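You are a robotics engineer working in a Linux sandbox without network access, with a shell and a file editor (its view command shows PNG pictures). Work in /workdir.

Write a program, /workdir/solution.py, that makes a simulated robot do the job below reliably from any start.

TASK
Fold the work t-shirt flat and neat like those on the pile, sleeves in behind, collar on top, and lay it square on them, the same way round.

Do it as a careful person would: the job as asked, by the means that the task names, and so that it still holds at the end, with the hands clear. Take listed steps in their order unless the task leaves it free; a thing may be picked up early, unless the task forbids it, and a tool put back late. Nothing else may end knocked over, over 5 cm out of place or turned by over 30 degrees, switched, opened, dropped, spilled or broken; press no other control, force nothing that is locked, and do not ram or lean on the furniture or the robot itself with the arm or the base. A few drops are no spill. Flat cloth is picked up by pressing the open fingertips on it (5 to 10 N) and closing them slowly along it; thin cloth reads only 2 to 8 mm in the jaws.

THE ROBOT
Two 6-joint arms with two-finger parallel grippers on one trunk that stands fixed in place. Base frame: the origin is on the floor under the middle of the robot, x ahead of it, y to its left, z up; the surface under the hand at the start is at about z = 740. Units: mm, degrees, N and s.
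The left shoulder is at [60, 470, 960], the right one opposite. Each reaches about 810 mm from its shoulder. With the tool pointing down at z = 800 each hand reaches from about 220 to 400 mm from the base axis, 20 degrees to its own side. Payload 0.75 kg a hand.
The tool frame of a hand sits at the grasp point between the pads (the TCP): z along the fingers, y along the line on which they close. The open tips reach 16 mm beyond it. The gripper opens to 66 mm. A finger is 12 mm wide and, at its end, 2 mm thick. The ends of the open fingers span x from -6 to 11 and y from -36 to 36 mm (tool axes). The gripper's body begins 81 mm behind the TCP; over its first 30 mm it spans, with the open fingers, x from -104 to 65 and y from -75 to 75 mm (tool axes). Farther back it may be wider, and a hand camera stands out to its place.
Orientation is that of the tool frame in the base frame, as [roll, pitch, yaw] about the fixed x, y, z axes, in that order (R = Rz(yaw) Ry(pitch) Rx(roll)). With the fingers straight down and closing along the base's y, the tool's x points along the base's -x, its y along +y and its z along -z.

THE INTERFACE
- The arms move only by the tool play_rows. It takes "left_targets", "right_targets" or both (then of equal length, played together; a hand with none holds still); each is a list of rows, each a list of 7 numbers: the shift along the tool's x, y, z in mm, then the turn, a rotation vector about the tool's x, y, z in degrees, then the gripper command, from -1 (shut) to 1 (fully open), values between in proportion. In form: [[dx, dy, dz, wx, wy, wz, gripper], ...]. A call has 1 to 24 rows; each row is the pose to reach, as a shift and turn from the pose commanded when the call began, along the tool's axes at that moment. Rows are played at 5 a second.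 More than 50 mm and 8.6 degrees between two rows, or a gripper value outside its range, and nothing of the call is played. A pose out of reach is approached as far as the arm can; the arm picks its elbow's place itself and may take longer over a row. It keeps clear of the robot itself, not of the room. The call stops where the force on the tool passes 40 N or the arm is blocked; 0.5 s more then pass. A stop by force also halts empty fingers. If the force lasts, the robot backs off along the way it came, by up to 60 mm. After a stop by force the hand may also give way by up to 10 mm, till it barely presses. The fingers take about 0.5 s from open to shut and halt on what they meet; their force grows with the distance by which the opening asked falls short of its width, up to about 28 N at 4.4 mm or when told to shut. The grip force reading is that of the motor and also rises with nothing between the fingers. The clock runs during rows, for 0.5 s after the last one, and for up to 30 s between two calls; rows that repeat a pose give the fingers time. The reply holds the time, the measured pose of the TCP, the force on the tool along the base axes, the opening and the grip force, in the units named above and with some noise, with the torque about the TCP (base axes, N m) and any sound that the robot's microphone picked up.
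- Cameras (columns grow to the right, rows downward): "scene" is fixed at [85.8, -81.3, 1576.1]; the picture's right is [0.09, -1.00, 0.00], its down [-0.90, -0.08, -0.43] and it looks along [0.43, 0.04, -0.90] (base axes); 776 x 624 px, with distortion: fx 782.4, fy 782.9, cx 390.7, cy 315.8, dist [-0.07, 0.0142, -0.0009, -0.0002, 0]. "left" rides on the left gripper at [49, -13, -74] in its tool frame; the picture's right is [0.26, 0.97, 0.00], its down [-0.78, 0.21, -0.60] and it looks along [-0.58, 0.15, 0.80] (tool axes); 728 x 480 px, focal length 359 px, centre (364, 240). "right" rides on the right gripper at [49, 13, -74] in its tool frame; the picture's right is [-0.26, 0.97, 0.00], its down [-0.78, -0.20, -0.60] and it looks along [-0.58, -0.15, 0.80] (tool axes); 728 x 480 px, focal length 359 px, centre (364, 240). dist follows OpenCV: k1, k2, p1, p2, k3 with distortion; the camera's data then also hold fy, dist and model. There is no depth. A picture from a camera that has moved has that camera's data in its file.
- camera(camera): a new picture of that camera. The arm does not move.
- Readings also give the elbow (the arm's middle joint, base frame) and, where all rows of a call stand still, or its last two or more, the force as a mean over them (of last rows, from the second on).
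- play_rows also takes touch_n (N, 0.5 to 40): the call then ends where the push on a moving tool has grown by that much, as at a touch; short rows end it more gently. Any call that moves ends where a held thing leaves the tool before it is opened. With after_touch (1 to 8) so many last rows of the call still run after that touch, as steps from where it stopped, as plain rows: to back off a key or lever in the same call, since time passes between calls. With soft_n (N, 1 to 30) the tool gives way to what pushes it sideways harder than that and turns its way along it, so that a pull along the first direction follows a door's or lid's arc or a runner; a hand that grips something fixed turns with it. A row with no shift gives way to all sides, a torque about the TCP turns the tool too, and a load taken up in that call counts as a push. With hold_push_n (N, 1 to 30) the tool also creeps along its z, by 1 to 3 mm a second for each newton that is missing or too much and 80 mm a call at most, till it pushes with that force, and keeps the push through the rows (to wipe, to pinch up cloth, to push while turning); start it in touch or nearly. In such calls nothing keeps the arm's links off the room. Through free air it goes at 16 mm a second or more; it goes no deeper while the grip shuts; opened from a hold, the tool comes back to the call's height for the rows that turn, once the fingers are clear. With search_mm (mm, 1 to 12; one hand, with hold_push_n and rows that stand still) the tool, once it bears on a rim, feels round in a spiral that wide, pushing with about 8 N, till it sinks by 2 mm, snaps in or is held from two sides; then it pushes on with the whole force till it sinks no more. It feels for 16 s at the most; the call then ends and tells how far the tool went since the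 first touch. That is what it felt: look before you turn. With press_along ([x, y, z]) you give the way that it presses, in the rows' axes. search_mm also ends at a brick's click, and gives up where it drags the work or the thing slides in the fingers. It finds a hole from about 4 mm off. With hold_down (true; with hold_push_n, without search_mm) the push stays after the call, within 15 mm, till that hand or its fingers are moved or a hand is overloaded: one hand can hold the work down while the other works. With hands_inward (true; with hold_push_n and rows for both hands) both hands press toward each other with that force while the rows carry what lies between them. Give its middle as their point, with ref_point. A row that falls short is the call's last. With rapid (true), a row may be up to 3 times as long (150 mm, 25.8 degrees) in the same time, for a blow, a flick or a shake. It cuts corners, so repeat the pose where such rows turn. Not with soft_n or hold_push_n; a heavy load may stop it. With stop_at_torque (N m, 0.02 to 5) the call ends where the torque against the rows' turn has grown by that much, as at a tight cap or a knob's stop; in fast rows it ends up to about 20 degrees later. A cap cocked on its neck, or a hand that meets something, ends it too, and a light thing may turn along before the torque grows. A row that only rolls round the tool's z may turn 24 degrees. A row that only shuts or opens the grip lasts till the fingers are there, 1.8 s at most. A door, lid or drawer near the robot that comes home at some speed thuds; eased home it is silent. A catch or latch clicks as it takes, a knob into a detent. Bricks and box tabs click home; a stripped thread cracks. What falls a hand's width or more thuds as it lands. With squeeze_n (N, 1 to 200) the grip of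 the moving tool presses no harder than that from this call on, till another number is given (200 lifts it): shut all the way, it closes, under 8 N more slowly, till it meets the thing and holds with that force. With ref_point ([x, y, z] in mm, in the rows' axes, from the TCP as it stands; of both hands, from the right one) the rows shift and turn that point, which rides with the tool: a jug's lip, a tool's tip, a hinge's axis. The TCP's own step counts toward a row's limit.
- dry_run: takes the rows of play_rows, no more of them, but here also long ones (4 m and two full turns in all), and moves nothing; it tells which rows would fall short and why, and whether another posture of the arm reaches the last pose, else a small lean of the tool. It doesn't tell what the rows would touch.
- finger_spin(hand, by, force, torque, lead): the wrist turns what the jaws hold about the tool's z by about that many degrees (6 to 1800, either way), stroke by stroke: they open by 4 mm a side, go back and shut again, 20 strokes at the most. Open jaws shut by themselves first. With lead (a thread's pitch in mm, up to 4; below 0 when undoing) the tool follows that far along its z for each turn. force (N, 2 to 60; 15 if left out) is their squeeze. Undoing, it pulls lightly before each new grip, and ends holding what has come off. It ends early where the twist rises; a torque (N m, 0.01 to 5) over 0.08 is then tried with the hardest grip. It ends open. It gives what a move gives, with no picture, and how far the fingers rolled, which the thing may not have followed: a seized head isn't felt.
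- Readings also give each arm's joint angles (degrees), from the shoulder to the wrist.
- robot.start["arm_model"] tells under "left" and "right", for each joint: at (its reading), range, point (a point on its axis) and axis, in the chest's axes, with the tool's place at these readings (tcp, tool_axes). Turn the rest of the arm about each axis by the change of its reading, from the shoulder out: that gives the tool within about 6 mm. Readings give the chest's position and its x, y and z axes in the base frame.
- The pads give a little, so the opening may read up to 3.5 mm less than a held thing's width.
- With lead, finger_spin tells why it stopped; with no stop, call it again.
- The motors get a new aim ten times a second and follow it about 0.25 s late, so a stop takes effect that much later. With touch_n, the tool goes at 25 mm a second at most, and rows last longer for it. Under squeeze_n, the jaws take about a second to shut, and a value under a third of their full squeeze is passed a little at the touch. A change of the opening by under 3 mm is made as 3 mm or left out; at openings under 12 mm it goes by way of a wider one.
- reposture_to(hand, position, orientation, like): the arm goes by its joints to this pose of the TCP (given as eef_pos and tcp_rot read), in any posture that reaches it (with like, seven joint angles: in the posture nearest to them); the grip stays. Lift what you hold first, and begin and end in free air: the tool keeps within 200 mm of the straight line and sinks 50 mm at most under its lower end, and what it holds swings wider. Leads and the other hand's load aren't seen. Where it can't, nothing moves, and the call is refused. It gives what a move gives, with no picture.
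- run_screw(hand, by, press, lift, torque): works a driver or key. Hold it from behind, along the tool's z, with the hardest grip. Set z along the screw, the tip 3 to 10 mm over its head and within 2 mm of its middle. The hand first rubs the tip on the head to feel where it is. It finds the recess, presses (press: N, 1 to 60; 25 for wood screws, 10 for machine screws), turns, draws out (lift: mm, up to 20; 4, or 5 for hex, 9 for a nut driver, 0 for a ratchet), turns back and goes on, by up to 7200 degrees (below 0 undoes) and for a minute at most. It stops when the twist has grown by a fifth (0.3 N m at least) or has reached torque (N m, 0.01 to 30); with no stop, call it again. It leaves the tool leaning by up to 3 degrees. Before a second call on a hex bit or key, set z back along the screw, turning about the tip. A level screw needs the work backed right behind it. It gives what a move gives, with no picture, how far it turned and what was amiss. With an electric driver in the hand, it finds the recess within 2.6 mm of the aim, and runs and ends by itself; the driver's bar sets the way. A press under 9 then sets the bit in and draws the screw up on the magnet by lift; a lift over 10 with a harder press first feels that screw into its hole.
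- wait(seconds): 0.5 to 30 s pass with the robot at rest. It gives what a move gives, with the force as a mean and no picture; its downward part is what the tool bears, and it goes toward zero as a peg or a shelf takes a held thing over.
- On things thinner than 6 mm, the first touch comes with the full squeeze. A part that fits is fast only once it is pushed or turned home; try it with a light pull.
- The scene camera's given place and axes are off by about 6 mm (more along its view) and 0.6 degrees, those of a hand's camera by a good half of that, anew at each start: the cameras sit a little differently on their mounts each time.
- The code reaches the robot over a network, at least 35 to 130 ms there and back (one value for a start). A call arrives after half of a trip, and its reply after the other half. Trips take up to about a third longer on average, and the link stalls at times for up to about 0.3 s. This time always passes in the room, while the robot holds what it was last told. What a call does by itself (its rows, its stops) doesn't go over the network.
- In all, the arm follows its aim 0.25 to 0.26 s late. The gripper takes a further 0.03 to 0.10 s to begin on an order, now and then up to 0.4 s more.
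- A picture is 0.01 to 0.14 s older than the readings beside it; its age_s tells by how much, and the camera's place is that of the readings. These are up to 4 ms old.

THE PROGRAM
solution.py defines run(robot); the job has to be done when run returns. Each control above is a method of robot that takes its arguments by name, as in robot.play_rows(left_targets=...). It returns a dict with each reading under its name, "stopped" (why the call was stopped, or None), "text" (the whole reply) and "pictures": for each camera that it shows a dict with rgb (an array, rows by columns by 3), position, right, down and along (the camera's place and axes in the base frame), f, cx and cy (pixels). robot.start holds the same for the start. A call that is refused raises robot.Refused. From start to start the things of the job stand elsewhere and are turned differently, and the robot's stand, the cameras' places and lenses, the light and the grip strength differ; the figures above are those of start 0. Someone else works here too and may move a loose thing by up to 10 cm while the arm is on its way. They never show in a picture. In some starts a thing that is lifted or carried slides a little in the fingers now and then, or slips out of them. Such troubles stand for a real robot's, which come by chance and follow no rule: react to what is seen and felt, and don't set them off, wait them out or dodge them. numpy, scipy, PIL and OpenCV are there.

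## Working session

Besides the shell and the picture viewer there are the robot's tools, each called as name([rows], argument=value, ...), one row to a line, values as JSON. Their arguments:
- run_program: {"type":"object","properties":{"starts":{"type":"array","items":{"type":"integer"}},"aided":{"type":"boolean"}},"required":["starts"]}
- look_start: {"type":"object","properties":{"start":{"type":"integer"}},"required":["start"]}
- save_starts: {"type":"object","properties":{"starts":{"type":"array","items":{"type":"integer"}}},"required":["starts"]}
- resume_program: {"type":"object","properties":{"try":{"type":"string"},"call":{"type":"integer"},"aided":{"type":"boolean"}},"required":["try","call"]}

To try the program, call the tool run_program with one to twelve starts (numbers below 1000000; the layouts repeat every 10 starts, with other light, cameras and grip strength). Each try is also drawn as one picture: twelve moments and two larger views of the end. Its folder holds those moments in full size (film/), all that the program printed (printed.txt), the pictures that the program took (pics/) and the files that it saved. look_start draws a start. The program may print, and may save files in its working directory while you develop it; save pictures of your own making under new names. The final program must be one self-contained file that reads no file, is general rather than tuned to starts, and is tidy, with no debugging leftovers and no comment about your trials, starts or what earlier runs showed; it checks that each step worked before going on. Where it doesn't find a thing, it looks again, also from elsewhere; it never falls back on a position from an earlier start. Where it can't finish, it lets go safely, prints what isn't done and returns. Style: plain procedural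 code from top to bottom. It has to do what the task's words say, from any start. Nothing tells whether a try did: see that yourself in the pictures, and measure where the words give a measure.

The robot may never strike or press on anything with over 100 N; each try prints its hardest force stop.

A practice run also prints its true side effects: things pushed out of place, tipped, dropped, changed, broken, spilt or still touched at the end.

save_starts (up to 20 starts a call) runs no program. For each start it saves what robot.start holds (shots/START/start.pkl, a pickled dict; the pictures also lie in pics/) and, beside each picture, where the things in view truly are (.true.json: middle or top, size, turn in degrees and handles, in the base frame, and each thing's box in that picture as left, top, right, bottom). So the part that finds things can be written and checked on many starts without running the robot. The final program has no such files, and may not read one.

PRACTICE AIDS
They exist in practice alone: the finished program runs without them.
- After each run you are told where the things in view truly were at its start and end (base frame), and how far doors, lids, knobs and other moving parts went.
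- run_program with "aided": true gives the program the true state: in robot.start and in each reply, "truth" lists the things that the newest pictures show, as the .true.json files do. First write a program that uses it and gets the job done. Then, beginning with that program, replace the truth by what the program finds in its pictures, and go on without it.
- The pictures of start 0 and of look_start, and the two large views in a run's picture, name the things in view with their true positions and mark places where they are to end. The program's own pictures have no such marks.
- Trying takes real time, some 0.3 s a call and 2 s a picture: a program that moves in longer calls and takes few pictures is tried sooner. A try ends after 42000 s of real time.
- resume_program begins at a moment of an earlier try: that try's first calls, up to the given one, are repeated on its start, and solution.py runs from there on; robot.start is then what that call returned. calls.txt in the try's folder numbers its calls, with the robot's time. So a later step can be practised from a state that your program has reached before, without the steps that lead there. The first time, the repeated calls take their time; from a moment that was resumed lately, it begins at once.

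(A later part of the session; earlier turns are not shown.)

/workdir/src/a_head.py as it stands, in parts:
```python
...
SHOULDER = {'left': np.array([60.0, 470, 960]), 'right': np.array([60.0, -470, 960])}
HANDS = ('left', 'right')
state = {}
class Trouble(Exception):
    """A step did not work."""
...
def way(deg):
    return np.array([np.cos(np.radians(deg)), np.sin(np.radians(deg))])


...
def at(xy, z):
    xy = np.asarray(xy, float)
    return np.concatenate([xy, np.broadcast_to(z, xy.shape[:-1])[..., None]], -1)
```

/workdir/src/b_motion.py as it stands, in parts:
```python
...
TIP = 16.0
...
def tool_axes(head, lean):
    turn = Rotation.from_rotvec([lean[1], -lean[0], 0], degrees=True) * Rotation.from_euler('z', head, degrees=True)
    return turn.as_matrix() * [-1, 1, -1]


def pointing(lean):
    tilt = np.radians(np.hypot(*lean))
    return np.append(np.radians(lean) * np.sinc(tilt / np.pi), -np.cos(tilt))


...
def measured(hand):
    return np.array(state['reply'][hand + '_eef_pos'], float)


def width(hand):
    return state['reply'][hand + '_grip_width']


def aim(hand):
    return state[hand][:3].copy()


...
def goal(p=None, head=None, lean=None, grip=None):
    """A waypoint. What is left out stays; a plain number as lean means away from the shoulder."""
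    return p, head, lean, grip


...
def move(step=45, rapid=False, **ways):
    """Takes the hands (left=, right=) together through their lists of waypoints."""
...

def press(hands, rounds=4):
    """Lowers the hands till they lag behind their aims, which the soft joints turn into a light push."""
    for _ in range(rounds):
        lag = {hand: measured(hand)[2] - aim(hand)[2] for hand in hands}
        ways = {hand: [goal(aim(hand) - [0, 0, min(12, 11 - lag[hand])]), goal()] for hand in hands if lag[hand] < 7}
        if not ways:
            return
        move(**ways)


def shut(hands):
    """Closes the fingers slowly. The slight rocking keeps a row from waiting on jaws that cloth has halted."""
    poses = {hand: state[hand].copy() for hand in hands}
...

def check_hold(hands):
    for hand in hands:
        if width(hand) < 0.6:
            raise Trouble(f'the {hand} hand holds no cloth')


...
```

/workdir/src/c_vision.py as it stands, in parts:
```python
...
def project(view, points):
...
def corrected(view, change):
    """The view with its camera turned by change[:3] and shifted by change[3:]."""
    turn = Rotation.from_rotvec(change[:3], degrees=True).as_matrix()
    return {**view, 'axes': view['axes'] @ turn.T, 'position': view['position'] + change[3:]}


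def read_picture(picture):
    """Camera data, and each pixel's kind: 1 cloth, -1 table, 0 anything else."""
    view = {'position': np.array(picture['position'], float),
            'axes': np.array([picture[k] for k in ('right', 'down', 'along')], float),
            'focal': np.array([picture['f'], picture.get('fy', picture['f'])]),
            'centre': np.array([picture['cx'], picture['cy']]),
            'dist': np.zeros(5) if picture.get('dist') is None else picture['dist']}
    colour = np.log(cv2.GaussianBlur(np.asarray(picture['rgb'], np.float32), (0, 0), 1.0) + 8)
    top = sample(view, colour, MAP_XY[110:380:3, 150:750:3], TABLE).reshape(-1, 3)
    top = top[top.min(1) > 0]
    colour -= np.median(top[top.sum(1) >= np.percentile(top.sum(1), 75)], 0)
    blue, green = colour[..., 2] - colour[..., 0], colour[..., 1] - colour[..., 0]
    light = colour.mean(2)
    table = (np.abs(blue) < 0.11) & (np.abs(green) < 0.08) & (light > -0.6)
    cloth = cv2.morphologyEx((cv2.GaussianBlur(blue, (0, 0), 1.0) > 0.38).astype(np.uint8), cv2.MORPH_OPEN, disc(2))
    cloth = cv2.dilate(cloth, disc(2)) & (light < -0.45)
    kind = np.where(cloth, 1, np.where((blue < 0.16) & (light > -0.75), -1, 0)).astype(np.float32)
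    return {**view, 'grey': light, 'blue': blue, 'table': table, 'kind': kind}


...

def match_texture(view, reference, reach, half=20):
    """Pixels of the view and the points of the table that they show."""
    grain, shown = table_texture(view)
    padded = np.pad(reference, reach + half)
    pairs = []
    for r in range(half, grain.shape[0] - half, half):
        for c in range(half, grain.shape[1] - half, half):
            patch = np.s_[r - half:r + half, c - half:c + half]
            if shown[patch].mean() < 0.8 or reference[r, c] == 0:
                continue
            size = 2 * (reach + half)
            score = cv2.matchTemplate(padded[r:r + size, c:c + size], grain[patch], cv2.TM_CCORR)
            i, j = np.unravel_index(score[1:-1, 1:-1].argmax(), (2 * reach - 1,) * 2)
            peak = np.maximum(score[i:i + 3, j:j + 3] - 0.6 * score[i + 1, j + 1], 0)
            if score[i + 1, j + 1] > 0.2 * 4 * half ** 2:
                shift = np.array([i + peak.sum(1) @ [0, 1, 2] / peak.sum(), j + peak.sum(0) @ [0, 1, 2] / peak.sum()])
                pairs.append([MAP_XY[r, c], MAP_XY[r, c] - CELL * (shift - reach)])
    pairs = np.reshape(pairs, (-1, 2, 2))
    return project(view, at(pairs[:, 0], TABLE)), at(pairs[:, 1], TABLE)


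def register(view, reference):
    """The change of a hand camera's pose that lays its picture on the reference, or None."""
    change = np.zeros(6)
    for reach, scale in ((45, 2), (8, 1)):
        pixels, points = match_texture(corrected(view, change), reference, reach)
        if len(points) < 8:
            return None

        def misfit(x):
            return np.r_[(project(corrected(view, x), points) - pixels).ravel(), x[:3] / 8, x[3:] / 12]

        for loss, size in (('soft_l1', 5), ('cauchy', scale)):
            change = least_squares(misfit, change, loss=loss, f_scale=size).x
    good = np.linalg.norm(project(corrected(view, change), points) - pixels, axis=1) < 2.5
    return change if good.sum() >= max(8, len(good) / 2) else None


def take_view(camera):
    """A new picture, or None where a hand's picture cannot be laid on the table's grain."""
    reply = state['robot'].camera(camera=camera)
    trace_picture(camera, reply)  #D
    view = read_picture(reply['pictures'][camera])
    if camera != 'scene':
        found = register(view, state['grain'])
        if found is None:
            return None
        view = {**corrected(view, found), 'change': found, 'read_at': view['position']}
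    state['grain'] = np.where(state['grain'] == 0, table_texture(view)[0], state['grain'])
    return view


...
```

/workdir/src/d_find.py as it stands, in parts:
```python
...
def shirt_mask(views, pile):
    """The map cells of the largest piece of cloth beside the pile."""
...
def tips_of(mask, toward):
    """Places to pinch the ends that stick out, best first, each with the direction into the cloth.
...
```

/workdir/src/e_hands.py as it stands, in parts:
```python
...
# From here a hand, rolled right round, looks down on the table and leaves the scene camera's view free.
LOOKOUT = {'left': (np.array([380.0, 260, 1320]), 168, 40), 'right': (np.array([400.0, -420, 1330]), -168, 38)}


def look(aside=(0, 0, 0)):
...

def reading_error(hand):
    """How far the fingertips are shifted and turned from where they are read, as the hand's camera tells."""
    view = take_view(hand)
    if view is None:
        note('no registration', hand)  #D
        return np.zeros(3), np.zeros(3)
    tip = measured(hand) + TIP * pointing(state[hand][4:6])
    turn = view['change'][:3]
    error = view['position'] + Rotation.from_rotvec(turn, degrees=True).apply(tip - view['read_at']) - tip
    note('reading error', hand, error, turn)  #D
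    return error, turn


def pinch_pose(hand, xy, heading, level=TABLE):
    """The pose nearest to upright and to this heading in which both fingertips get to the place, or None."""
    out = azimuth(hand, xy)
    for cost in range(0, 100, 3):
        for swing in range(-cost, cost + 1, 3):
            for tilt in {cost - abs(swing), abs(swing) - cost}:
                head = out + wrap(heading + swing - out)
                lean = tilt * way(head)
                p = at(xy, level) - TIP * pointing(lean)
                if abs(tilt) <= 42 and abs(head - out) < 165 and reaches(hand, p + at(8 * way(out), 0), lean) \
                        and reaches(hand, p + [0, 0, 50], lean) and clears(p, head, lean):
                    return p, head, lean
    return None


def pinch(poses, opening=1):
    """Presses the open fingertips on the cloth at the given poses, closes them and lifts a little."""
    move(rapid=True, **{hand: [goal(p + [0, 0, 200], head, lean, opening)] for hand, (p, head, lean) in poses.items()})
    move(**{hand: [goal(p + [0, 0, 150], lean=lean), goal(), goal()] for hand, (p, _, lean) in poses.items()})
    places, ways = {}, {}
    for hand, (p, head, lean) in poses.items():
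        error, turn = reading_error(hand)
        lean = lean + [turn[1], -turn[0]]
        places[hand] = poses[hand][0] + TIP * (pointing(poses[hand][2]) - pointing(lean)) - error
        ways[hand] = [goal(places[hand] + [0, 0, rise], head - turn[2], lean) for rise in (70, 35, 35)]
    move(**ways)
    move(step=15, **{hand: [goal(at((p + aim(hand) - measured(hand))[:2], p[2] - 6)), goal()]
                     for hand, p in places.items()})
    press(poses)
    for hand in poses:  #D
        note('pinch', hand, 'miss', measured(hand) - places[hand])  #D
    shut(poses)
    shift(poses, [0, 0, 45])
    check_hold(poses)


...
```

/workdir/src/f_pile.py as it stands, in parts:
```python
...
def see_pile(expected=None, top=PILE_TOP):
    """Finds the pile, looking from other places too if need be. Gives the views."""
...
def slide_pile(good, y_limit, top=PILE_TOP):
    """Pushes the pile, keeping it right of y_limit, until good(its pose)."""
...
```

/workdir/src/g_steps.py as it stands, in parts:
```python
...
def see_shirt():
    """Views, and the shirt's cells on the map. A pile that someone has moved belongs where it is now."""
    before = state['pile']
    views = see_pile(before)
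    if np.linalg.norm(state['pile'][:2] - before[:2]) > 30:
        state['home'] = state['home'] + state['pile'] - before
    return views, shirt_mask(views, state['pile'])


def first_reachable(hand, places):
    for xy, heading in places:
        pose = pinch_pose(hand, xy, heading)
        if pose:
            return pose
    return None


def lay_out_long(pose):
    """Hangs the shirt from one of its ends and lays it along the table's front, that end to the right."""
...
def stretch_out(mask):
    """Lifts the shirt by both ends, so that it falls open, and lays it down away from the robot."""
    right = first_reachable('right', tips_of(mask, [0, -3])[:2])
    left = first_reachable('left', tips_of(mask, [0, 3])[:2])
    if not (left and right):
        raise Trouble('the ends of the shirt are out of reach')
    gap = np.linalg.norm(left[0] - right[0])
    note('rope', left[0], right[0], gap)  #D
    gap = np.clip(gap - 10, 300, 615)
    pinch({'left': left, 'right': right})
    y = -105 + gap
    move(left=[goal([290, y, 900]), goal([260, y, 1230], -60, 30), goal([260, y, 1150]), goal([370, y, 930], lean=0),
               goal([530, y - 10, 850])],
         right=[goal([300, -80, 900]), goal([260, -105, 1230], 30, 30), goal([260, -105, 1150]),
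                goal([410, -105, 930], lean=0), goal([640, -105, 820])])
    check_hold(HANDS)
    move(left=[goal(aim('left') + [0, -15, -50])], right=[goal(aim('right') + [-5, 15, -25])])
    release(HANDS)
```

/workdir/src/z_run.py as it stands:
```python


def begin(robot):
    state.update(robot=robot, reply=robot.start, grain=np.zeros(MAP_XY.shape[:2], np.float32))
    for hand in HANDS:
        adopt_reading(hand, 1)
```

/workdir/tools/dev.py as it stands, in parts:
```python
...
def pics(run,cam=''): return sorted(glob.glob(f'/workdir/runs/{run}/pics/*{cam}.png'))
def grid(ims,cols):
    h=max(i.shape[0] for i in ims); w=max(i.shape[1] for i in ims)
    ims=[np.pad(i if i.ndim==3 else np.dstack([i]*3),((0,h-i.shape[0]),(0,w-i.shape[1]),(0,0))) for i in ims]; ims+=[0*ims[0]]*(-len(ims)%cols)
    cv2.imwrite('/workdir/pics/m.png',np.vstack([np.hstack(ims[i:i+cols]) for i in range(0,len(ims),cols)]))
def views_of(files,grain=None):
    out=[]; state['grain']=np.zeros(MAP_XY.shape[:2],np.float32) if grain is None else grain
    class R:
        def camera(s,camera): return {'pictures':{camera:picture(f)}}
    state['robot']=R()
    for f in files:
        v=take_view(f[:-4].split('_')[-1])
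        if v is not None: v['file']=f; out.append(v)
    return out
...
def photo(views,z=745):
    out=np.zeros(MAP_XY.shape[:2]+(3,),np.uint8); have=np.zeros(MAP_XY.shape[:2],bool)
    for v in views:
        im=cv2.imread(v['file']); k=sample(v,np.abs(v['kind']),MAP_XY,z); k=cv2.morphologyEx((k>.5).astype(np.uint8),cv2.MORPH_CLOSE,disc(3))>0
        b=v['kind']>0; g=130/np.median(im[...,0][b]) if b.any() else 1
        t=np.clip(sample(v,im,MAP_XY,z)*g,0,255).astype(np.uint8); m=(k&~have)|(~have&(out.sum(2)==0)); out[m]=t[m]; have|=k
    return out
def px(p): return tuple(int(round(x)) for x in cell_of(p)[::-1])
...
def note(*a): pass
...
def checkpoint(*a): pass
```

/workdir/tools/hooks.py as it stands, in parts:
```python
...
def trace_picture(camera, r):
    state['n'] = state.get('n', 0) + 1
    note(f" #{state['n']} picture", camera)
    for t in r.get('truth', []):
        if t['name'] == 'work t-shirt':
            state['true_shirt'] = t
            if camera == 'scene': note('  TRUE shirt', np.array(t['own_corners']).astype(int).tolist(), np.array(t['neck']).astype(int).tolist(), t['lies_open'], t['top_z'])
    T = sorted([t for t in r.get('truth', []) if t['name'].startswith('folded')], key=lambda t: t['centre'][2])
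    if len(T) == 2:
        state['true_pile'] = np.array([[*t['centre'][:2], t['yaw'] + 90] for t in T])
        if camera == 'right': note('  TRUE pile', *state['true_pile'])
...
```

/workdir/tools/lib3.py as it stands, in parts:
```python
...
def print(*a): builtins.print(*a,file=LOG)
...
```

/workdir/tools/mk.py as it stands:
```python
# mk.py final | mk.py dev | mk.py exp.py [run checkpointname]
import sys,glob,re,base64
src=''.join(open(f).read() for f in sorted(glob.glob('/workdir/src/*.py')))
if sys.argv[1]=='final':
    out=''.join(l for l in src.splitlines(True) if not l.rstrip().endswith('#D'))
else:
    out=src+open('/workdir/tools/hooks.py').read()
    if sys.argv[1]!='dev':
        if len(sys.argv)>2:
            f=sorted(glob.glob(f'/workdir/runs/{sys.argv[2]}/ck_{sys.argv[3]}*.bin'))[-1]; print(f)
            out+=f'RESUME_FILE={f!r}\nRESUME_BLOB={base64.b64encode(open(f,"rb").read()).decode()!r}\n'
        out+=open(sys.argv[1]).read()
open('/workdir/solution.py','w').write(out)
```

```bash
cd /workdir; python3 - <<'EOF'
s=open('/workdir/src/c_vision.py').read()
a=s.index('def register('); b=s.index('def take_view(')
s=s[:a]+'''def register(view, reference, change):
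    """The change of a hand camera's pose that lays its picture on the reference, from a first guess; or None."""
    for reach, scale in ((40, 2), (8, 1)):
        pixels, points = match_texture(corrected(view, change), reference, reach)
        if len(points) < 12:
            return None

        def misfit(x):
            return np.r_[(project(corrected(view, x), points) - pixels).ravel(), x[:3] / 8, x[3:] / 12]

        for loss, size in (('soft_l1', 5), ('cauchy', scale)):
            change = least_squares(misfit, change, loss=loss, f_scale=size).x
    good = np.linalg.norm(project(corrected(view, change), points) - pixels, axis=1) < 2.5
    return change if good.sum() >= max(15, len(good) / 2) else None


'''+s[b:]
s=s.replace("reach, half=20)","reach, half=14)").replace("> 0.2 * 4 * half ** 2","> 0.22 * 4 * half ** 2")
s=s.replace('''        found = register(view, state['grain'])
        if found is None:
            return None
''','''        guesses = [state['change'][camera]] + [np.array([0, 0, yaw, 0, 0, 0.0]) for yaw in (0, 5, -5)]
        found = next((c for c in (register(view, state['grain'], g) for g in guesses) if c is not None), None)
        if found is None:
            return None
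        state['change'][camera] = found
''')
open('/workdir/src/c_vision.py','w').write(s)
s=open('/workdir/tools/dev.py').read()
s=s.replace("    out=[]; state['grain']=","    state.setdefault('change',{h:np.zeros(6) for h in HANDS})\n    out=[]; state['grain']=")
open('/workdir/tools/dev.py','w').write(s)
s=open('/workdir/src/z_run.py').read()
s=s.replace("np.float32))\n","np.float32),\n                 change={hand: np.zeros(6) for hand in HANDS})\n")
open('/workdir/src/z_run.py','w').write(s)
EOF
cat > /tmp/t.py <<'EOF'
exec(open('/workdir/tools/dev.py').read())
for run in sys.argv[1:]:
    F=[f for f in pics(run) if '/000_' not in f]; state.pop('change',0); t=time.time()
    V=views_of(F); print(run,len(V),len(F),round(time.time()-t))
    if '042' in run:
      for v in V:
        if 'change' in v: print(v['file'][-13:],v['read_at'].round(),v['change'])
EOF
python3 /tmp/t.py 042_start4 041_start{0,1,2,3} > /tmp/a.txt & python3 /tmp/t.py 041_start{4,5,6,7,8,9}; wait; cat /tmp/a.txt
```

```text
041_start4 11 11 4
041_start5 11 11 4
041_start6 11 11 4
041_start7 11 11 4
041_start8 11 11 4
041_start9 11 11 4
042_start4 16 16 6
/003_left.png [ 372.  269. 1407.] [-4.9  1.5  1.2 -2.1 -2.6 12.2]
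004_right.png [ 394. -430. 1417.] [-4.9 -0.5 -1.1  2.3 -5.9 -6.2]
/008_left.png [335. 251. 984.] [-4.1  0.4  6.3 -3.4 -5.4  6.3]
/022_left.png [ 373.  269. 1406.] [-4.9  1.5  1.2 -1.8 -2.8 12.6]
023_right.png [ 394. -430. 1417.] [-4.9 -0.5 -1.1  2.1 -6.2 -6. ]
027_right.png [452. -14. 986.] [-4.2 -3.8  3.   2.1  1.2 -3. ]
/034_left.png [ 373.  269. 1406.] [-4.9  1.5  1.2 -2.  -2.3 12.7]
035_right.png [ 393. -431. 1418.] [-4.8 -0.5 -1.1  1.6 -6.3 -5.9]
/039_left.png [349. 596. 980.] [-3.2 -2.2  6.5 -1.8  6.   1.8]
040_right.png [286. -88. 986.] [-3.3 -4.6  4.8  1.3  1.5 -4.6]
/054_left.png [ 373.  272. 1408.] [-4.9  1.5  1.2 -2.3 -2.6 12.3]
055_right.png [ 395. -429. 1418.] [-4.8 -0.5 -1.1  1.6 -6.4 -6.3]
041_start0 11 11 4
041_start1 11 11 4
041_start2 11 11 4
041_start3 11 11 4
```

```bash
cd /workdir; python3 - <<'EOF'
s=open('/workdir/src/b_motion.py').read()
a=s.index('def press('); b=s.index('def check_hold(')
s=s[:a]+'''def upward_force(hand):
    return state['reply'][hand + '_ft_force'][2]


def press(free):
    """Lowers the hands till each pushes some 8 N more than it read in free air. An arm is softer farther out."""
    for _ in range(5):
        ways = {}
        for hand in free:
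            missing = 8.5 - (upward_force(hand) - free[hand])
            softness = (np.linalg.norm((aim(hand) - SHOULDER[hand])[:2]) / 560) ** 2
            if missing > 3 and measured(hand)[2] - aim(hand)[2] < 22:
                ways[hand] = [goal(aim(hand) - [0, 0, np.clip(missing * softness, 3, 9)])]
        if not ways:
            return
        move(**ways)


def shut(hands):
    """Closes the fingers slowly. The slight rocking keeps a row from waiting on jaws that cloth has halted."""
    poses = {hand: state[hand].copy() for hand in hands}
    for _ in range(4):
        ways = {}
        for hand, pose in poses.items():
            grips = [*np.linspace(min(1, width(hand) / 33 - 1), -1, 7)[1:], -1, -1]
            ways[hand] = [goal(pose[:3] + at(1.2 * (-1) ** i * way(pose[3]), 0), pose[3], pose[4:6], grip)
                          for i, grip in enumerate(grips)]
        try:
            return move(**ways)
        except Trouble:
            continue
    raise Trouble('the fingers did not close')


'''+s[b:]
open('/workdir/src/b_motion.py','w').write(s)
s=open('/workdir/src/e_hands.py').read()
a=s.index('def reading_error('); b=s.index('def pinch_pose(')
s=s[:a]+'''def reading_error(hand):
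    """How far the fingertips are shifted and turned from where they are read, as the hand's camera last told."""
    if take_view(hand) is None:
        note('no registration', hand)  #D
    turn, shift = np.split(state['change'][hand], 2)
    to_tips = tool_axes(state[hand][3], state[hand][4:6]) @ ([0, 0, TIP] - CAMERA[hand])
    error = shift + Rotation.from_rotvec(turn, degrees=True).apply(to_tips) - to_tips
    note('reading error', hand, error, turn)  #D
    return error, turn


'''+s[b:]
s=s.replace("LOOKOUT = {","LOOKOUT = {").replace("-168, 38)}\n","-168, 38)}\nCAMERA = {'left': np.array([49, -13, -74]), 'right': np.array([49, 13, -74])}\n")
a=s.index('    move(**ways)\n    move(step=15'); b=s.index('    for hand in poses:  #D')
s=s[:a]+'''    move(**ways)
    free = {hand: upward_force(hand) for hand in poses}
    move(step=15, **{hand: [goal(p + aim(hand) - measured(hand) + [0, 0, 1])] for hand, p in places.items()})
    press(free)
'''+s[b:]
s=s.replace("places[hand] = poses[hand][0] + TIP * (pointing(poses[hand][2]) - pointing(lean)) - error","places[hand] = p - error")
s=s.replace("        lean = lean + [turn[1], -turn[0]]\n","        p, lean = p + TIP * (pointing(lean) - pointing(lean + [turn[1], -turn[0]])), lean + [turn[1], -turn[0]]\n")
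open('/workdir/src/e_hands.py','w').write(s)
s=open('/workdir/src/c_vision.py').read()
s=s.replace("view = {**corrected(view, found), 'change': found, 'read_at': view['position']}","view = corrected(view, found)")
open('/workdir/src/c_vision.py','w').write(s)
EOF
grep -n "def pinch(" -A24 src/e_hands.py
cat > exp.py <<'EOF'
def run(robot):
    begin(robot)
    try:
        views = see_pile(); state['home'] = state['pile']
        mask = shirt_mask(views, state['pile'])
        lay_out_long(first_reachable('left', tips_of(mask, [0, .2])))
        views, mask = see_shirt()
        slide_pile(out_of_the_way, 50)
        checkpoint('rope')
    except Exception:
        note(_tb.format_exc())
EOF
python3 tools/mk.py exp.py; python3 tools/mock.py 041_start0 | cut -c1-150 | tail -14
```

```text
44:def pinch(poses, opening=1):
45-    """Presses the open fingertips on the cloth at the given poses, closes them and lifts a little."""
46-    move(rapid=True, **{hand: [goal(p + [0, 0, 200], head, lean, opening)] for hand, (p, head, lean) in poses.items()})
47-    move(**{hand: [goal(p + [0, 0, 150], lean=lean), goal(), goal()] for hand, (p, _, lean) in poses.items()})
48-    places, ways = {}, {}
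49-    for hand, (p, head, lean) in poses.items():
50-        error, turn = reading_error(hand)
51-        p, lean = p + TIP * (pointing(lean) - pointing(lean + [turn[1], -turn[0]])), lean + [turn[1], -turn[0]]
52-        places[hand] = p - error
53-        ways[hand] = [goal(places[hand] + [0, 0, rise], head - turn[2], lean) for rise in (70, 35, 35)]
54-    move(**ways)
55-    free = {hand: upward_force(hand) for hand in poses}
56-    move(step=15, **{hand: [goal(p + aim(hand) - measured(hand) + [0, 0, 1])] for hand, p in places.items()})
57-    press(free)
58-    for hand in poses:  #D
59-        note('pinch', hand, 'miss', measured(hand) - places[hand])  #D
60-    shut(poses)
61-    shift(poses, [0, 0, 45])
62-    check_hold(poses)
63-
64-
65-def let_go():
66-    """Lowers whatever cloth is held onto the table, opens both hands and raises them."""
67-    for hand in HANDS:
68-        try:
 #12 t13.3 l [394  27 732 -16   0   0] err [ 0  0 24] F [0 0 0] w 4 20
 #13 t14.0 l [394  27 777 -16   0   0] err [0 0 0] F [0 0 0] w 4 20
 #14 t19.3 l [ 338  602 1462  -30   69   13] err [0 0 0] F [0 0 0] w 4 20
 #15 t20.0 l [ 335  640 1480  -30   73   15] err [0 0 0] F [0 0 0] w 4 20
 #16 t25.1 l [320 -40 790 -60   0   0] err [0 0 0] F [0 0 0] w 4 20
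 #17 t26.8 l [320 -40 910 -60   0   0] err [0 0 0] F [0 0 0] w 66.0 20
 #18 t30.1 l [ 380  260 1320  135   33  -22] err [0 0 0] F [0 0 0] w 66.0 20
 #18 t30.1 r [ 400 -420 1330 -160   38    6] err [0 0 0] F [0 0 0] w 66.0 20
 #19 picture scene
 #20 picture left
 #21 picture right
pile [ 505.  -424.    19.9] 0.74
CHECKPOINT rope 21
```

```bash
cd /workdir; python3 - <<'EOF'
s=open('/workdir/src/e_hands.py').read()
a=s.index("        p, lean = p + TIP * (pointing"); b=s.index("    move(**ways)\n    free")
s=s[:a]+'''        places[hand] = p - error
        ways[hand] = [goal(p - error + [0, 0, rise], head - turn[2], lean + [turn[1], -turn[0]]) for rise in (70, 35, 35)]
'''+s[b:]
open('/workdir/src/e_hands.py','w').write(s)
EOF
python3 tools/mk.py exp.py
```

```text
(no output)
```

run_program(starts=[10,11,12,13,14,15,16,17,18,19], aided=true)

```text
start 10: the program ran to its end; ended at 34 s after 20 calls; force stops 0; side effects: none; picture: runs/043_start10/film.png
truly, at the start (base frame, mm): work t-shirt middle [479.0, -78.0, 782.0], its own corners (two of the hem, then the upper outer ends) [[448.0, -24.0, 742.0], [388.0, -80.0, 741.0], [519.0, -139.0, 741.0], [373.0, 32.0, 741.0]], the middle of its top edge [506.0, -73.0, 748.0], 13% lying open
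truly, at the end (base frame, mm): work t-shirt middle [360.0, 319.0, 754.0], its own corners (two of the hem, then the upper outer ends) [[459.0, 385.0, 742.0], [386.0, 684.0, 742.0], [346.0, 538.0, 742.0], [350.0, -71.0, 761.0]], the middle of its top edge [230.0, 271.0, 742.0], 39% lying open

start 11: the program ran to its end; ended at 56 s after 30 calls; force stops 0; side effects: ts pile was pushed out of place; picture: runs/043_start11/film.png
truly, at the start (base frame, mm): work t-shirt middle [374.0, 172.0, 782.0], its own corners (two of the hem, then the upper outer ends) [[331.0, 218.0, 742.0], [286.0, 149.0, 741.0], [427.0, 123.0, 741.0], [245.0, 254.0, 741.0]], the middle of its top edge [399.0, 183.0, 748.0], 13% lying open; folded work shirt middle [399.0, -268.0, 769.0], turned -80.0 degrees; folded work shirt middle [404.0, -267.0, 749.0], turned -83.0 degrees
truly, at the end (base frame, mm): work t-shirt middle [329.0, 312.0, 757.0], its own corners (two of the hem, then the upper outer ends) [[255.0, 426.0, 769.0], [305.0, 527.0, 748.0], [277.0, 595.0, 747.0], [332.0, -75.0, 753.0]], the middle of its top edge [398.0, 291.0, 756.0], 28% lying open

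start 12: the program ran to its end; ended at 55 s after 30 calls; force stops 0; side effects: none; picture: runs/043_start12/film.png
truly, at the start (base frame, mm): work t-shirt middle [353.0, 138.0, 782.0], its own corners (two of the hem, then the upper outer ends) [[338.0, 199.0, 742.0], [265.0, 161.0, 741.0], [375.0, 69.0, 741.0], [280.0, 273.0, 741.0]], the middle of its top edge [380.0, 136.0, 748.0], 13% lying open; folded work shirt middle [399.0, -308.0, 769.0], turned -74.0 degrees; folded work shirt middle [404.0, -314.0, 749.0], turned -76.0 degrees
truly, at the end (base frame, mm): work t-shirt middle [365.0, 319.0, 755.0], its own corners (two of the hem, then the upper outer ends) [[344.0, 395.0, 745.0], [414.0, 536.0, 742.0], [309.0, 583.0, 750.0], [342.0, -51.0, 770.0]], the middle of its top edge [285.0, 315.0, 757.0], 37% lying open

start 13: the program ran to its end; ended at 35 s after 20 calls; force stops 0; side effects: none; picture: runs/043_start13/film.png
truly, at the start (base frame, mm): work t-shirt middle [439.0, -140.0, 782.0], its own corners (two of the hem, then the upper outer ends) [[433.0, -77.0, 742.0], [355.0, -103.0, 741.0], [450.0, -211.0, 741.0], [388.0, 5.0, 741.0]], the middle of its top edge [466.0, -146.0, 748.0], 13% lying open
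truly, at the end (base frame, mm): work t-shirt middle [360.0, 313.0, 754.0], its own corners (two of the hem, then the upper outer ends) [[371.0, 401.0, 754.0], [441.0, 558.0, 741.0], [308.0, 571.0, 745.0], [353.0, -70.0, 762.0]], the middle of its top edge [357.0, 298.0, 769.0], 35% lying open

start 14: the program ran to its end; ended at 68 s after 40 calls; force stops 0; side effects: ts pile was pushed out of place; picture: runs/043_start14/film.png
truly, at the start (base frame, mm): work t-shirt middle [444.0, 129.0, 782.0], its own corners (two of the hem, then the upper outer ends) [[434.0, 192.0, 742.0], [358.0, 159.0, 741.0], [460.0, 59.0, 741.0], [382.0, 270.0, 741.0]], the middle of its top edge [471.0, 125.0, 748.0], 13% lying open; folded work shirt middle [452.0, -245.0, 769.0], turned -80.0 degrees; folded work shirt middle [457.0, -244.0, 749.0], turned -82.0 degrees
truly, at the end (base frame, mm): work t-shirt middle [356.0, 319.0, 759.0], its own corners (two of the hem, then the upper outer ends) [[362.0, 433.0, 766.0], [393.0, 501.0, 742.0], [316.0, 528.0, 741.0], [326.0, -64.0, 751.0]], the middle of its top edge [240.0, 297.0, 748.0], 32% lying open

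start 15: the program ran to its end; ended at 32 s after 19 calls; force stops 0; side effects: none; picture: runs/043_start15/film.png
truly, at the start (base frame, mm): work t-shirt middle [418.0, -7.0, 782.0], its own corners (two of the hem, then the upper outer ends) [[408.0, 56.0, 742.0], [332.0, 23.0, 741.0], [435.0, -77.0, 741.0], [355.0, 133.0, 741.0]], the middle of its top edge [445.0, -11.0, 748.0], 13% lying open; folded work shirt middle [386.0, -465.0, 769.0], turned -87.0 degrees; folded work shirt middle [391.0, -471.0, 749.0], turned -90.0 degrees
truly, at the end (base frame, mm): work t-shirt middle [348.0, 327.0, 755.0], its own corners (two of the hem, then the upper outer ends) [[287.0, 390.0, 754.0], [401.0, 500.0, 741.0], [271.0, 616.0, 751.0], [346.0, -54.0, 756.0]], the middle of its top edge [367.0, 311.0, 788.0], 32% lying open

start 16: the program ran to its end; ended at 32 s after 18 calls; force stops 0; side effects: none; picture: runs/043_start16/film.png
truly, at the start (base frame, mm): work t-shirt middle [414.0, -26.0, 782.0], its own corners (two of the hem, then the upper outer ends) [[418.0, 37.0, 742.0], [336.0, 22.0, 741.0], [415.0, -99.0, 741.0], [384.0, 124.0, 741.0]], the middle of its top edge [440.0, -36.0, 746.0], 13% lying open; folded work shirt middle [403.0, -433.0, 769.0], turned -98.0 degrees; folded work shirt middle [407.0, -444.0, 749.0], turned -101.0 degrees
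truly, at the end (base frame, mm): work t-shirt middle [346.0, 319.0, 756.0], its own corners (two of the hem, then the upper outer ends) [[250.0, 324.0, 742.0], [418.0, 542.0, 741.0], [307.0, 555.0, 747.0], [347.0, -60.0, 755.0]], the middle of its top edge [385.0, 309.0, 758.0], 32% lying open

start 17: the program ran to its end; ended at 32 s after 18 calls; force stops 0; side effects: none; picture: runs/043_start17/film.png
truly, at the start (base frame, mm): work t-shirt middle [376.0, 81.0, 782.0], its own corners (two of the hem, then the upper outer ends) [[364.0, 143.0, 742.0], [289.0, 108.0, 741.0], [395.0, 11.0, 741.0], [310.0, 219.0, 741.0]], the middle of its top edge [404.0, 78.0, 748.0], 13% lying open; folded work shirt middle [405.0, -367.0, 769.0], turned -103.0 degrees; folded work shirt middle [407.0, -373.0, 749.0], turned -105.0 degrees
truly, at the end (base frame, mm): work t-shirt middle [355.0, 338.0, 758.0], its own corners (two of the hem, then the upper outer ends) [[248.0, 460.0, 742.0], [399.0, 531.0, 742.0], [329.0, 591.0, 748.0], [342.0, -49.0, 758.0]], the middle of its top edge [227.0, 301.0, 742.0], 35% lying open

start 18: the program ran to its end; ended at 33 s after 19 calls; force stops 0; side effects: none; picture: runs/043_start18/film.png
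truly, at the start (base frame, mm): work t-shirt middle [394.0, -4.0, 782.0], its own corners (two of the hem, then the upper outer ends) [[388.0, 59.0, 742.0], [310.0, 31.0, 741.0], [407.0, -75.0, 741.0], [340.0, 140.0, 741.0]], the middle of its top edge [421.0, -9.0, 748.0], 13% lying open; folded work shirt middle [411.0, -416.0, 769.0], turned -78.0 degrees; folded work shirt middle [416.0, -417.0, 749.0], turned -81.0 degrees
truly, at the end (base frame, mm): work t-shirt middle [354.0, 300.0, 755.0], its own corners (two of the hem, then the upper outer ends) [[255.0, 320.0, 742.0], [414.0, 577.0, 742.0], [303.0, 559.0, 742.0], [345.0, -70.0, 764.0]], the middle of its top edge [336.0, 288.0, 785.0], 37% lying open

start 19: the program ran to its end; ended at 32 s after 18 calls; force stops 0; side effects: none; picture: runs/043_start19/film.png
truly, at the start (base frame, mm): work t-shirt middle [478.0, 14.0, 782.0], its own corners (two of the hem, then the upper outer ends) [[463.0, 76.0, 742.0], [390.0, 38.0, 741.0], [499.0, -55.0, 741.0], [406.0, 150.0, 741.0]], the middle of its top edge [505.0, 12.0, 748.0], 13% lying open; folded work shirt middle [455.0, -424.0, 769.0], turned -100.0 degrees; folded work shirt middle [458.0, -433.0, 749.0], turned -103.0 degrees
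truly, at the end (base frame, mm): work t-shirt middle [347.0, 319.0, 755.0], its own corners (two of the hem, then the upper outer ends) [[289.0, 337.0, 741.0], [432.0, 577.0, 741.0], [321.0, 562.0, 742.0], [351.0, -51.0, 767.0]], the middle of its top edge [226.0, 282.0, 764.0], 36% lying open
```

```bash
cd /workdir; for i in runs/043_*; do echo $i; grep -E "TRUE shirt|Trouble|STOP|miss|no reg" $i/log.txt | sed -n '2,6p' | cut -c1-150; done; sed -n '8,24p' runs/043_start11/log.txt | cut -c1-150
```

```text
runs/043_start10
pinch left miss [ 1.2 -2.1 -2.1]
  TRUE shirt [[459, 385, 742], [386, 684, 742], [346, 538, 742], [350, -71, 761]] [230, 271, 742] 0.39 783.0
runs/043_start11
pinch left miss [ 0.1  1.9 -3. ]
  TRUE shirt [[255, 426, 769], [305, 527, 748], [277, 595, 747], [332, -75, 753]] [398, 291, 756] 0.28 793.0
  TRUE shirt [[255, 426, 769], [305, 527, 748], [277, 595, 747], [332, -75, 753]] [398, 291, 756] 0.28 793.0
runs/043_start12
pinch left miss [ 1.1  1.6 -1.5]
  TRUE shirt [[344, 395, 745], [414, 536, 742], [309, 583, 750], [342, -51, 770]] [285, 315, 757] 0.37 795.0
  TRUE shirt [[344, 395, 745], [414, 536, 742], [309, 583, 750], [342, -51, 770]] [285, 315, 757] 0.37 795.0
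runs/043_start13
pinch left miss [1.8 0.1 4.1]
  TRUE shirt [[371, 401, 754], [441, 558, 741], [308, 571, 745], [353, -70, 762]] [357, 298, 769] 0.35 800.0
runs/043_start14
pinch left miss [-1.4 -0.5 -4.5]
  TRUE shirt [[362, 433, 766], [393, 501, 742], [316, 528, 741], [326, -64, 751]] [240, 297, 748] 0.32 795.0
  TRUE shirt [[362, 433, 766], [393, 501, 742], [316, 528, 741], [326, -64, 751]] [240, 297, 748] 0.32 795.0
  TRUE shirt [[362, 433, 766], [393, 501, 742], [316, 528, 741], [326, -64, 751]] [240, 297, 748] 0.32 795.0
runs/043_start15
pinch left miss [-0.2 -0.3  0.9]
  TRUE shirt [[287, 390, 754], [401, 500, 741], [271, 616, 751], [346, -54, 756]] [367, 311, 788] 0.32 797.0
runs/043_start16
pinch left miss [0.6 0.7 5.1]
  TRUE shirt [[250, 324, 742], [418, 542, 741], [307, 555, 747], [347, -60, 755]] [385, 309, 758] 0.32 795.0
runs/043_start17
pinch left miss [ 0.1 -2.1  3.5]
  TRUE shirt [[248, 460, 742], [399, 531, 742], [329, 591, 748], [342, -49, 758]] [227, 301, 742] 0.35 806.0
runs/043_start18
pinch left miss [ 0.8 -0.9  1. ]
  TRUE shirt [[255, 320, 742], [414, 577, 742], [303, 559, 742], [345, -70, 764]] [336, 288, 785] 0.37 803.0
runs/043_start19
pinch left miss [0.3 0.  3.1]
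  TRUE shirt [[289, 337, 741], [432, 577, 741], [321, 562, 742], [351, -51, 767]] [226, 282, 764] 0.36 798.0
 #5 t7.1 l [255 234 956  15 -12  -3] err [8 5 6] F [ 0 -1  2] w 65.9 0.0
 #6 t8.5 l [255 234 906  15 -12  -3] err [5 5 4] F [0 0 1] w 65.9 0.0
 #7 picture left
reading error left [ -1.4 -11.7  -7.1] [ 0.6 -3.7 -2. ]
 #8 t10.3 l [256 246 798  17 -15  -4] err [ 5 -3  3] F [1 0 3] w 65.9 0.1
 #9 t11.6 l [251 248 760  17 -15  -4] err [ 5 -1  3] F [ 0 -1  2] w 65.9 0.1
 #10 t12.4 l [251 248 757  17 -15  -4] err [ 5 -1  2] F [1 0 3] w 65.9 0.2
 #11 t13.2 l [251 248 754  17 -15  -4] err [ 5 -1  5] F [-1  3 11] w 65.4 0.0
pinch left miss [ 0.1  1.9 -3. ]
 #12 t15.4 l [250 248 754  17 -15  -4] err [ 8 -4  5] F [-1 -2  7] w 4.3 22.5
 #13 t16.2 l [250 248 799  17 -15  -4] err [ 3  1 -3] F [ 2 -1 -1] w 4.3 22.0
 #14 t21.3 l [ 335  640 1480  -30   68   27] err [-6  4 -1] F [-2 -2 -9] w 4.2 21.9
 #15 t26.5 l [320 -40 790 -60   0   0] err [ 6  9 -4] F [-4  8  1] w 4.1 21.7
 #16 t28.6 l [320 -40 910 -60   0   0] err [  2   5 -19] F [ 0 -1 -2] w 65.9 0.0
 #17 t32.0 l [ 380  260 1320  135   33  -22] err [-3 -2 -6] F [-1 -1 -3] w 65.9 0.0
 #17 t32.0 r [ 400 -420 1330 -160   38    6] err [ 1 -7  0] F [-3  0 -7] w 65.9 0.0
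 #18 picture scene
```

```bash
cd /workdir
cat >> tools/dev.py <<'EOF'
import pickle,zlib
def load_ck(run,name):
    f=sorted(glob.glob(f'/workdir/runs/{run}/ck_{name}*.bin'),key=lambda f:int(f[:-4].split('_')[-1]))[-1]
    state.update(pickle.loads(zlib.decompress(open(f,'rb').read()))); state['grain']=state['grain'].astype(np.float32)/30
    return int(f[:-4].split('_')[-1])
def last_look(run,k=-1):
    F=pics(run); i=[i for i,f in enumerate(F) if 'scene' in f and '/000_' not in f][k]; return F[i:i+3]
def look_views(run,name,k=-1):
    load_ck(run,name); return views_of(last_look(run,k),state['grain'])
def mark(im,t):
    for i,c in enumerate(t['own_corners']): cv2.circle(im,px(c[:2]),3,(0,255,255) if i<2 else (0,0,255),-1)
    cv2.circle(im,px(t['neck'][:2]),3,(0,255,0),-1)
EOF
cat > /tmp/t.py <<'EOF'
exec(open('/workdir/tools/dev.py').read())
ims=[]
for s in range(10,20):
    V=look_views(f'043_start{s}','rope'); im=photo(V); mark(im,state['true_shirt']); im=cv2.resize(im[230:430,70:530],None,fx=1.5,fy=1.5); cv2.putText(im,str(s),(5,15),0,.6,(0,0,255),2); ims.append(im)
grid(ims,2)
EOF
python3 /tmp/t.py
```

```text
(no output)
```

View /workdir/pics/m.png

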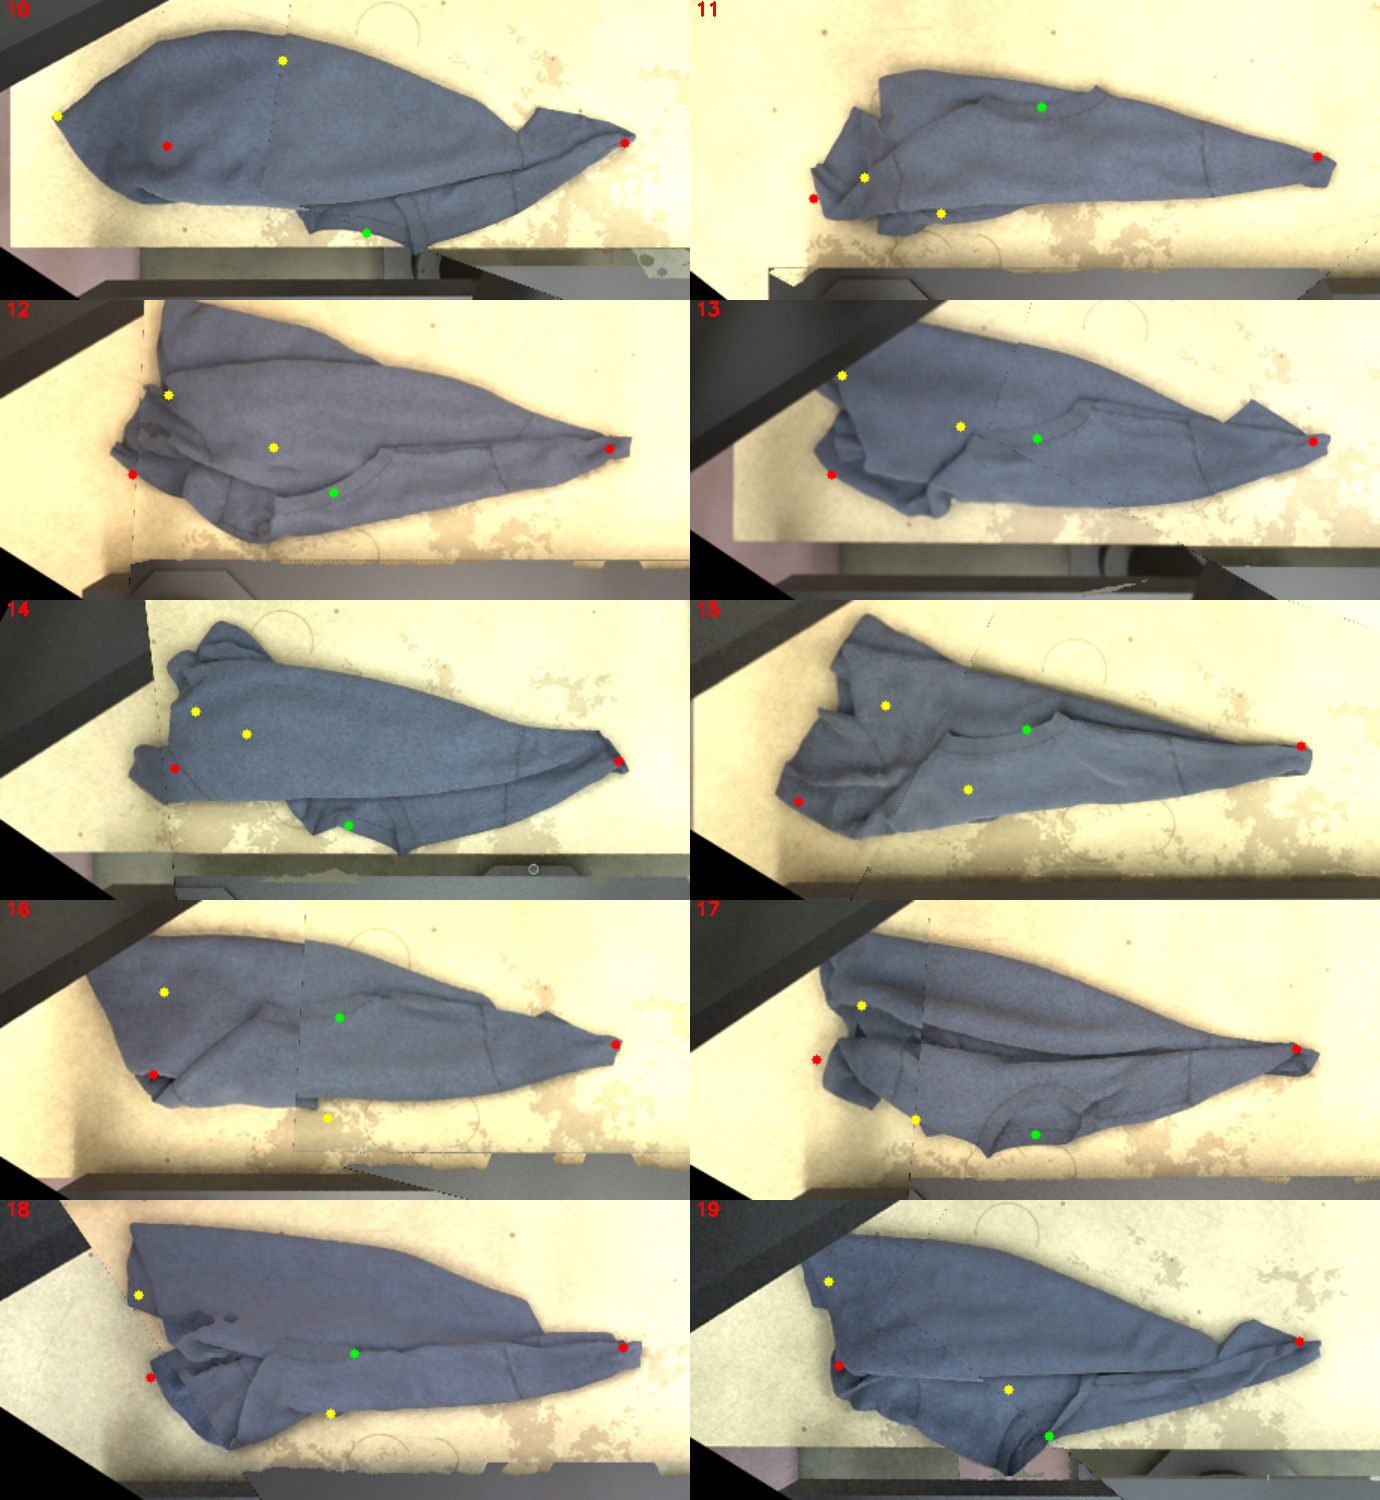

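```bash
cd /workdir; python3 - <<'EOF'
s=open('/workdir/src/g_steps.py').read()
s=s.replace('''        state['home'] = state['home'] + state['pile'] - before
    return views''','''        state['home'] = state['home'] + state['pile'] - before
    move(rapid=True, left=[goal([390, 470, 1290], 165, 30), goal(), goal()])
    views += filter(None, [take_view('left')])
    return views''')
s=s.replace("tips_of(mask, [0, 3])[:2]","tips_of(mask, [4.5, 3])[:2]").replace("np.clip(gap - 10, 300, 615)","np.clip(gap - 20, 300, 670)")
open('/workdir/src/g_steps.py','w').write(s)
s=open('/workdir/tools/dev.py').read()
s=s.replace("return F[i:i+3]","return [f for f in F[i:i+4] if f==F[i] or 'scene' not in f][:3+(len(F)>i+3 and int(F[i+3].split('/')[-1][:3])-int(F[i+2].split('/')[-1][:3])<=3 and 'left' in F[i+3])]")
open('/workdir/tools/dev.py','w').write(s)
EOF
cat > exp.py <<'EOF'
def run(robot):
    begin(robot)
    try:
        views = see_pile(); state['home'] = state['pile']
        mask = shirt_mask(views, state['pile'])
        lay_out_long(first_reachable('left', tips_of(mask, [0, .2])))
        views, mask = see_shirt()
        slide_pile(out_of_the_way, 50)
        checkpoint('rope')
        stretch_out(mask)
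        views, mask = see_shirt()
        checkpoint('spread')
    except Exception:
        note(_tb.format_exc())
EOF
python3 tools/mk.py exp.py; python3 tools/mock.py 041_start0 | cut -c1-150 | tail -4; grep -E "^pile|TRUE pile|^push" runs/043_start1[124]/log.txt | cut -c14-120
```

```text
  File "solution", line 734, in stretch_out
Trouble: the ends of the shirt are out of reach


t11/log.txt:pile [ 395.  -275.     9.6] 0.72
t11/log.txt:pile [ 395.  -275.     9.6] 0.72
t11/log.txt:  TRUE pile [ 404. -267.    7.] [ 399. -268.   10.]
t11/log.txt:push [ 26. 143. -90.  70.] lag [3.1 4.3 7.9]
t11/log.txt:pile expected [ 402.4 -344.6    2.6]
t11/log.txt:pile [ 398.4 -338.6    1.8] 0.81
t12/log.txt:pile [ 402.  -314.5   14.7] 0.71
t12/log.txt:pile [ 402.  -314.5   14.7] 0.71
t12/log.txt:  TRUE pile [ 404. -314.   14.] [ 399. -308.   16.]
t12/log.txt:push [122.8 143.  -90.   35. ] lag [0.8 4.2 5.2]
t12/log.txt:pile expected [ 405.9 -349.2   -1.8]
t12/log.txt:pile [ 404.4 -350.7    0.1] 0.79
t14/log.txt:pile [ 435.5 -245.    11.4] 0.55
t14/log.txt:pile [ 434.  -244.    10.7] 0.54
t14/log.txt:  TRUE pile [ 457. -244.    8.] [ 452. -245.   10.]
t14/log.txt:push [ 26. 143. -90.  95.] lag [3.  1.4 5.6]
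t14/log.txt:pile expected [ 443.7 -338.4    1.1]
t14/log.txt:pile [ 443.7 -319.9    4.4] 0.69
t14/log.txt:  TRUE pile [ 466. -321.    3.] [ 461. -327.    5.]
t14/log.txt:push [ 55.8 143.  -90.   20. ] lag [0.3 4.9 4.7]
t14/log.txt:pile expected [ 444.5 -339.9    0.1]
t14/log.txt:pile [ 443.  -325.4    2.4] 0.72
```

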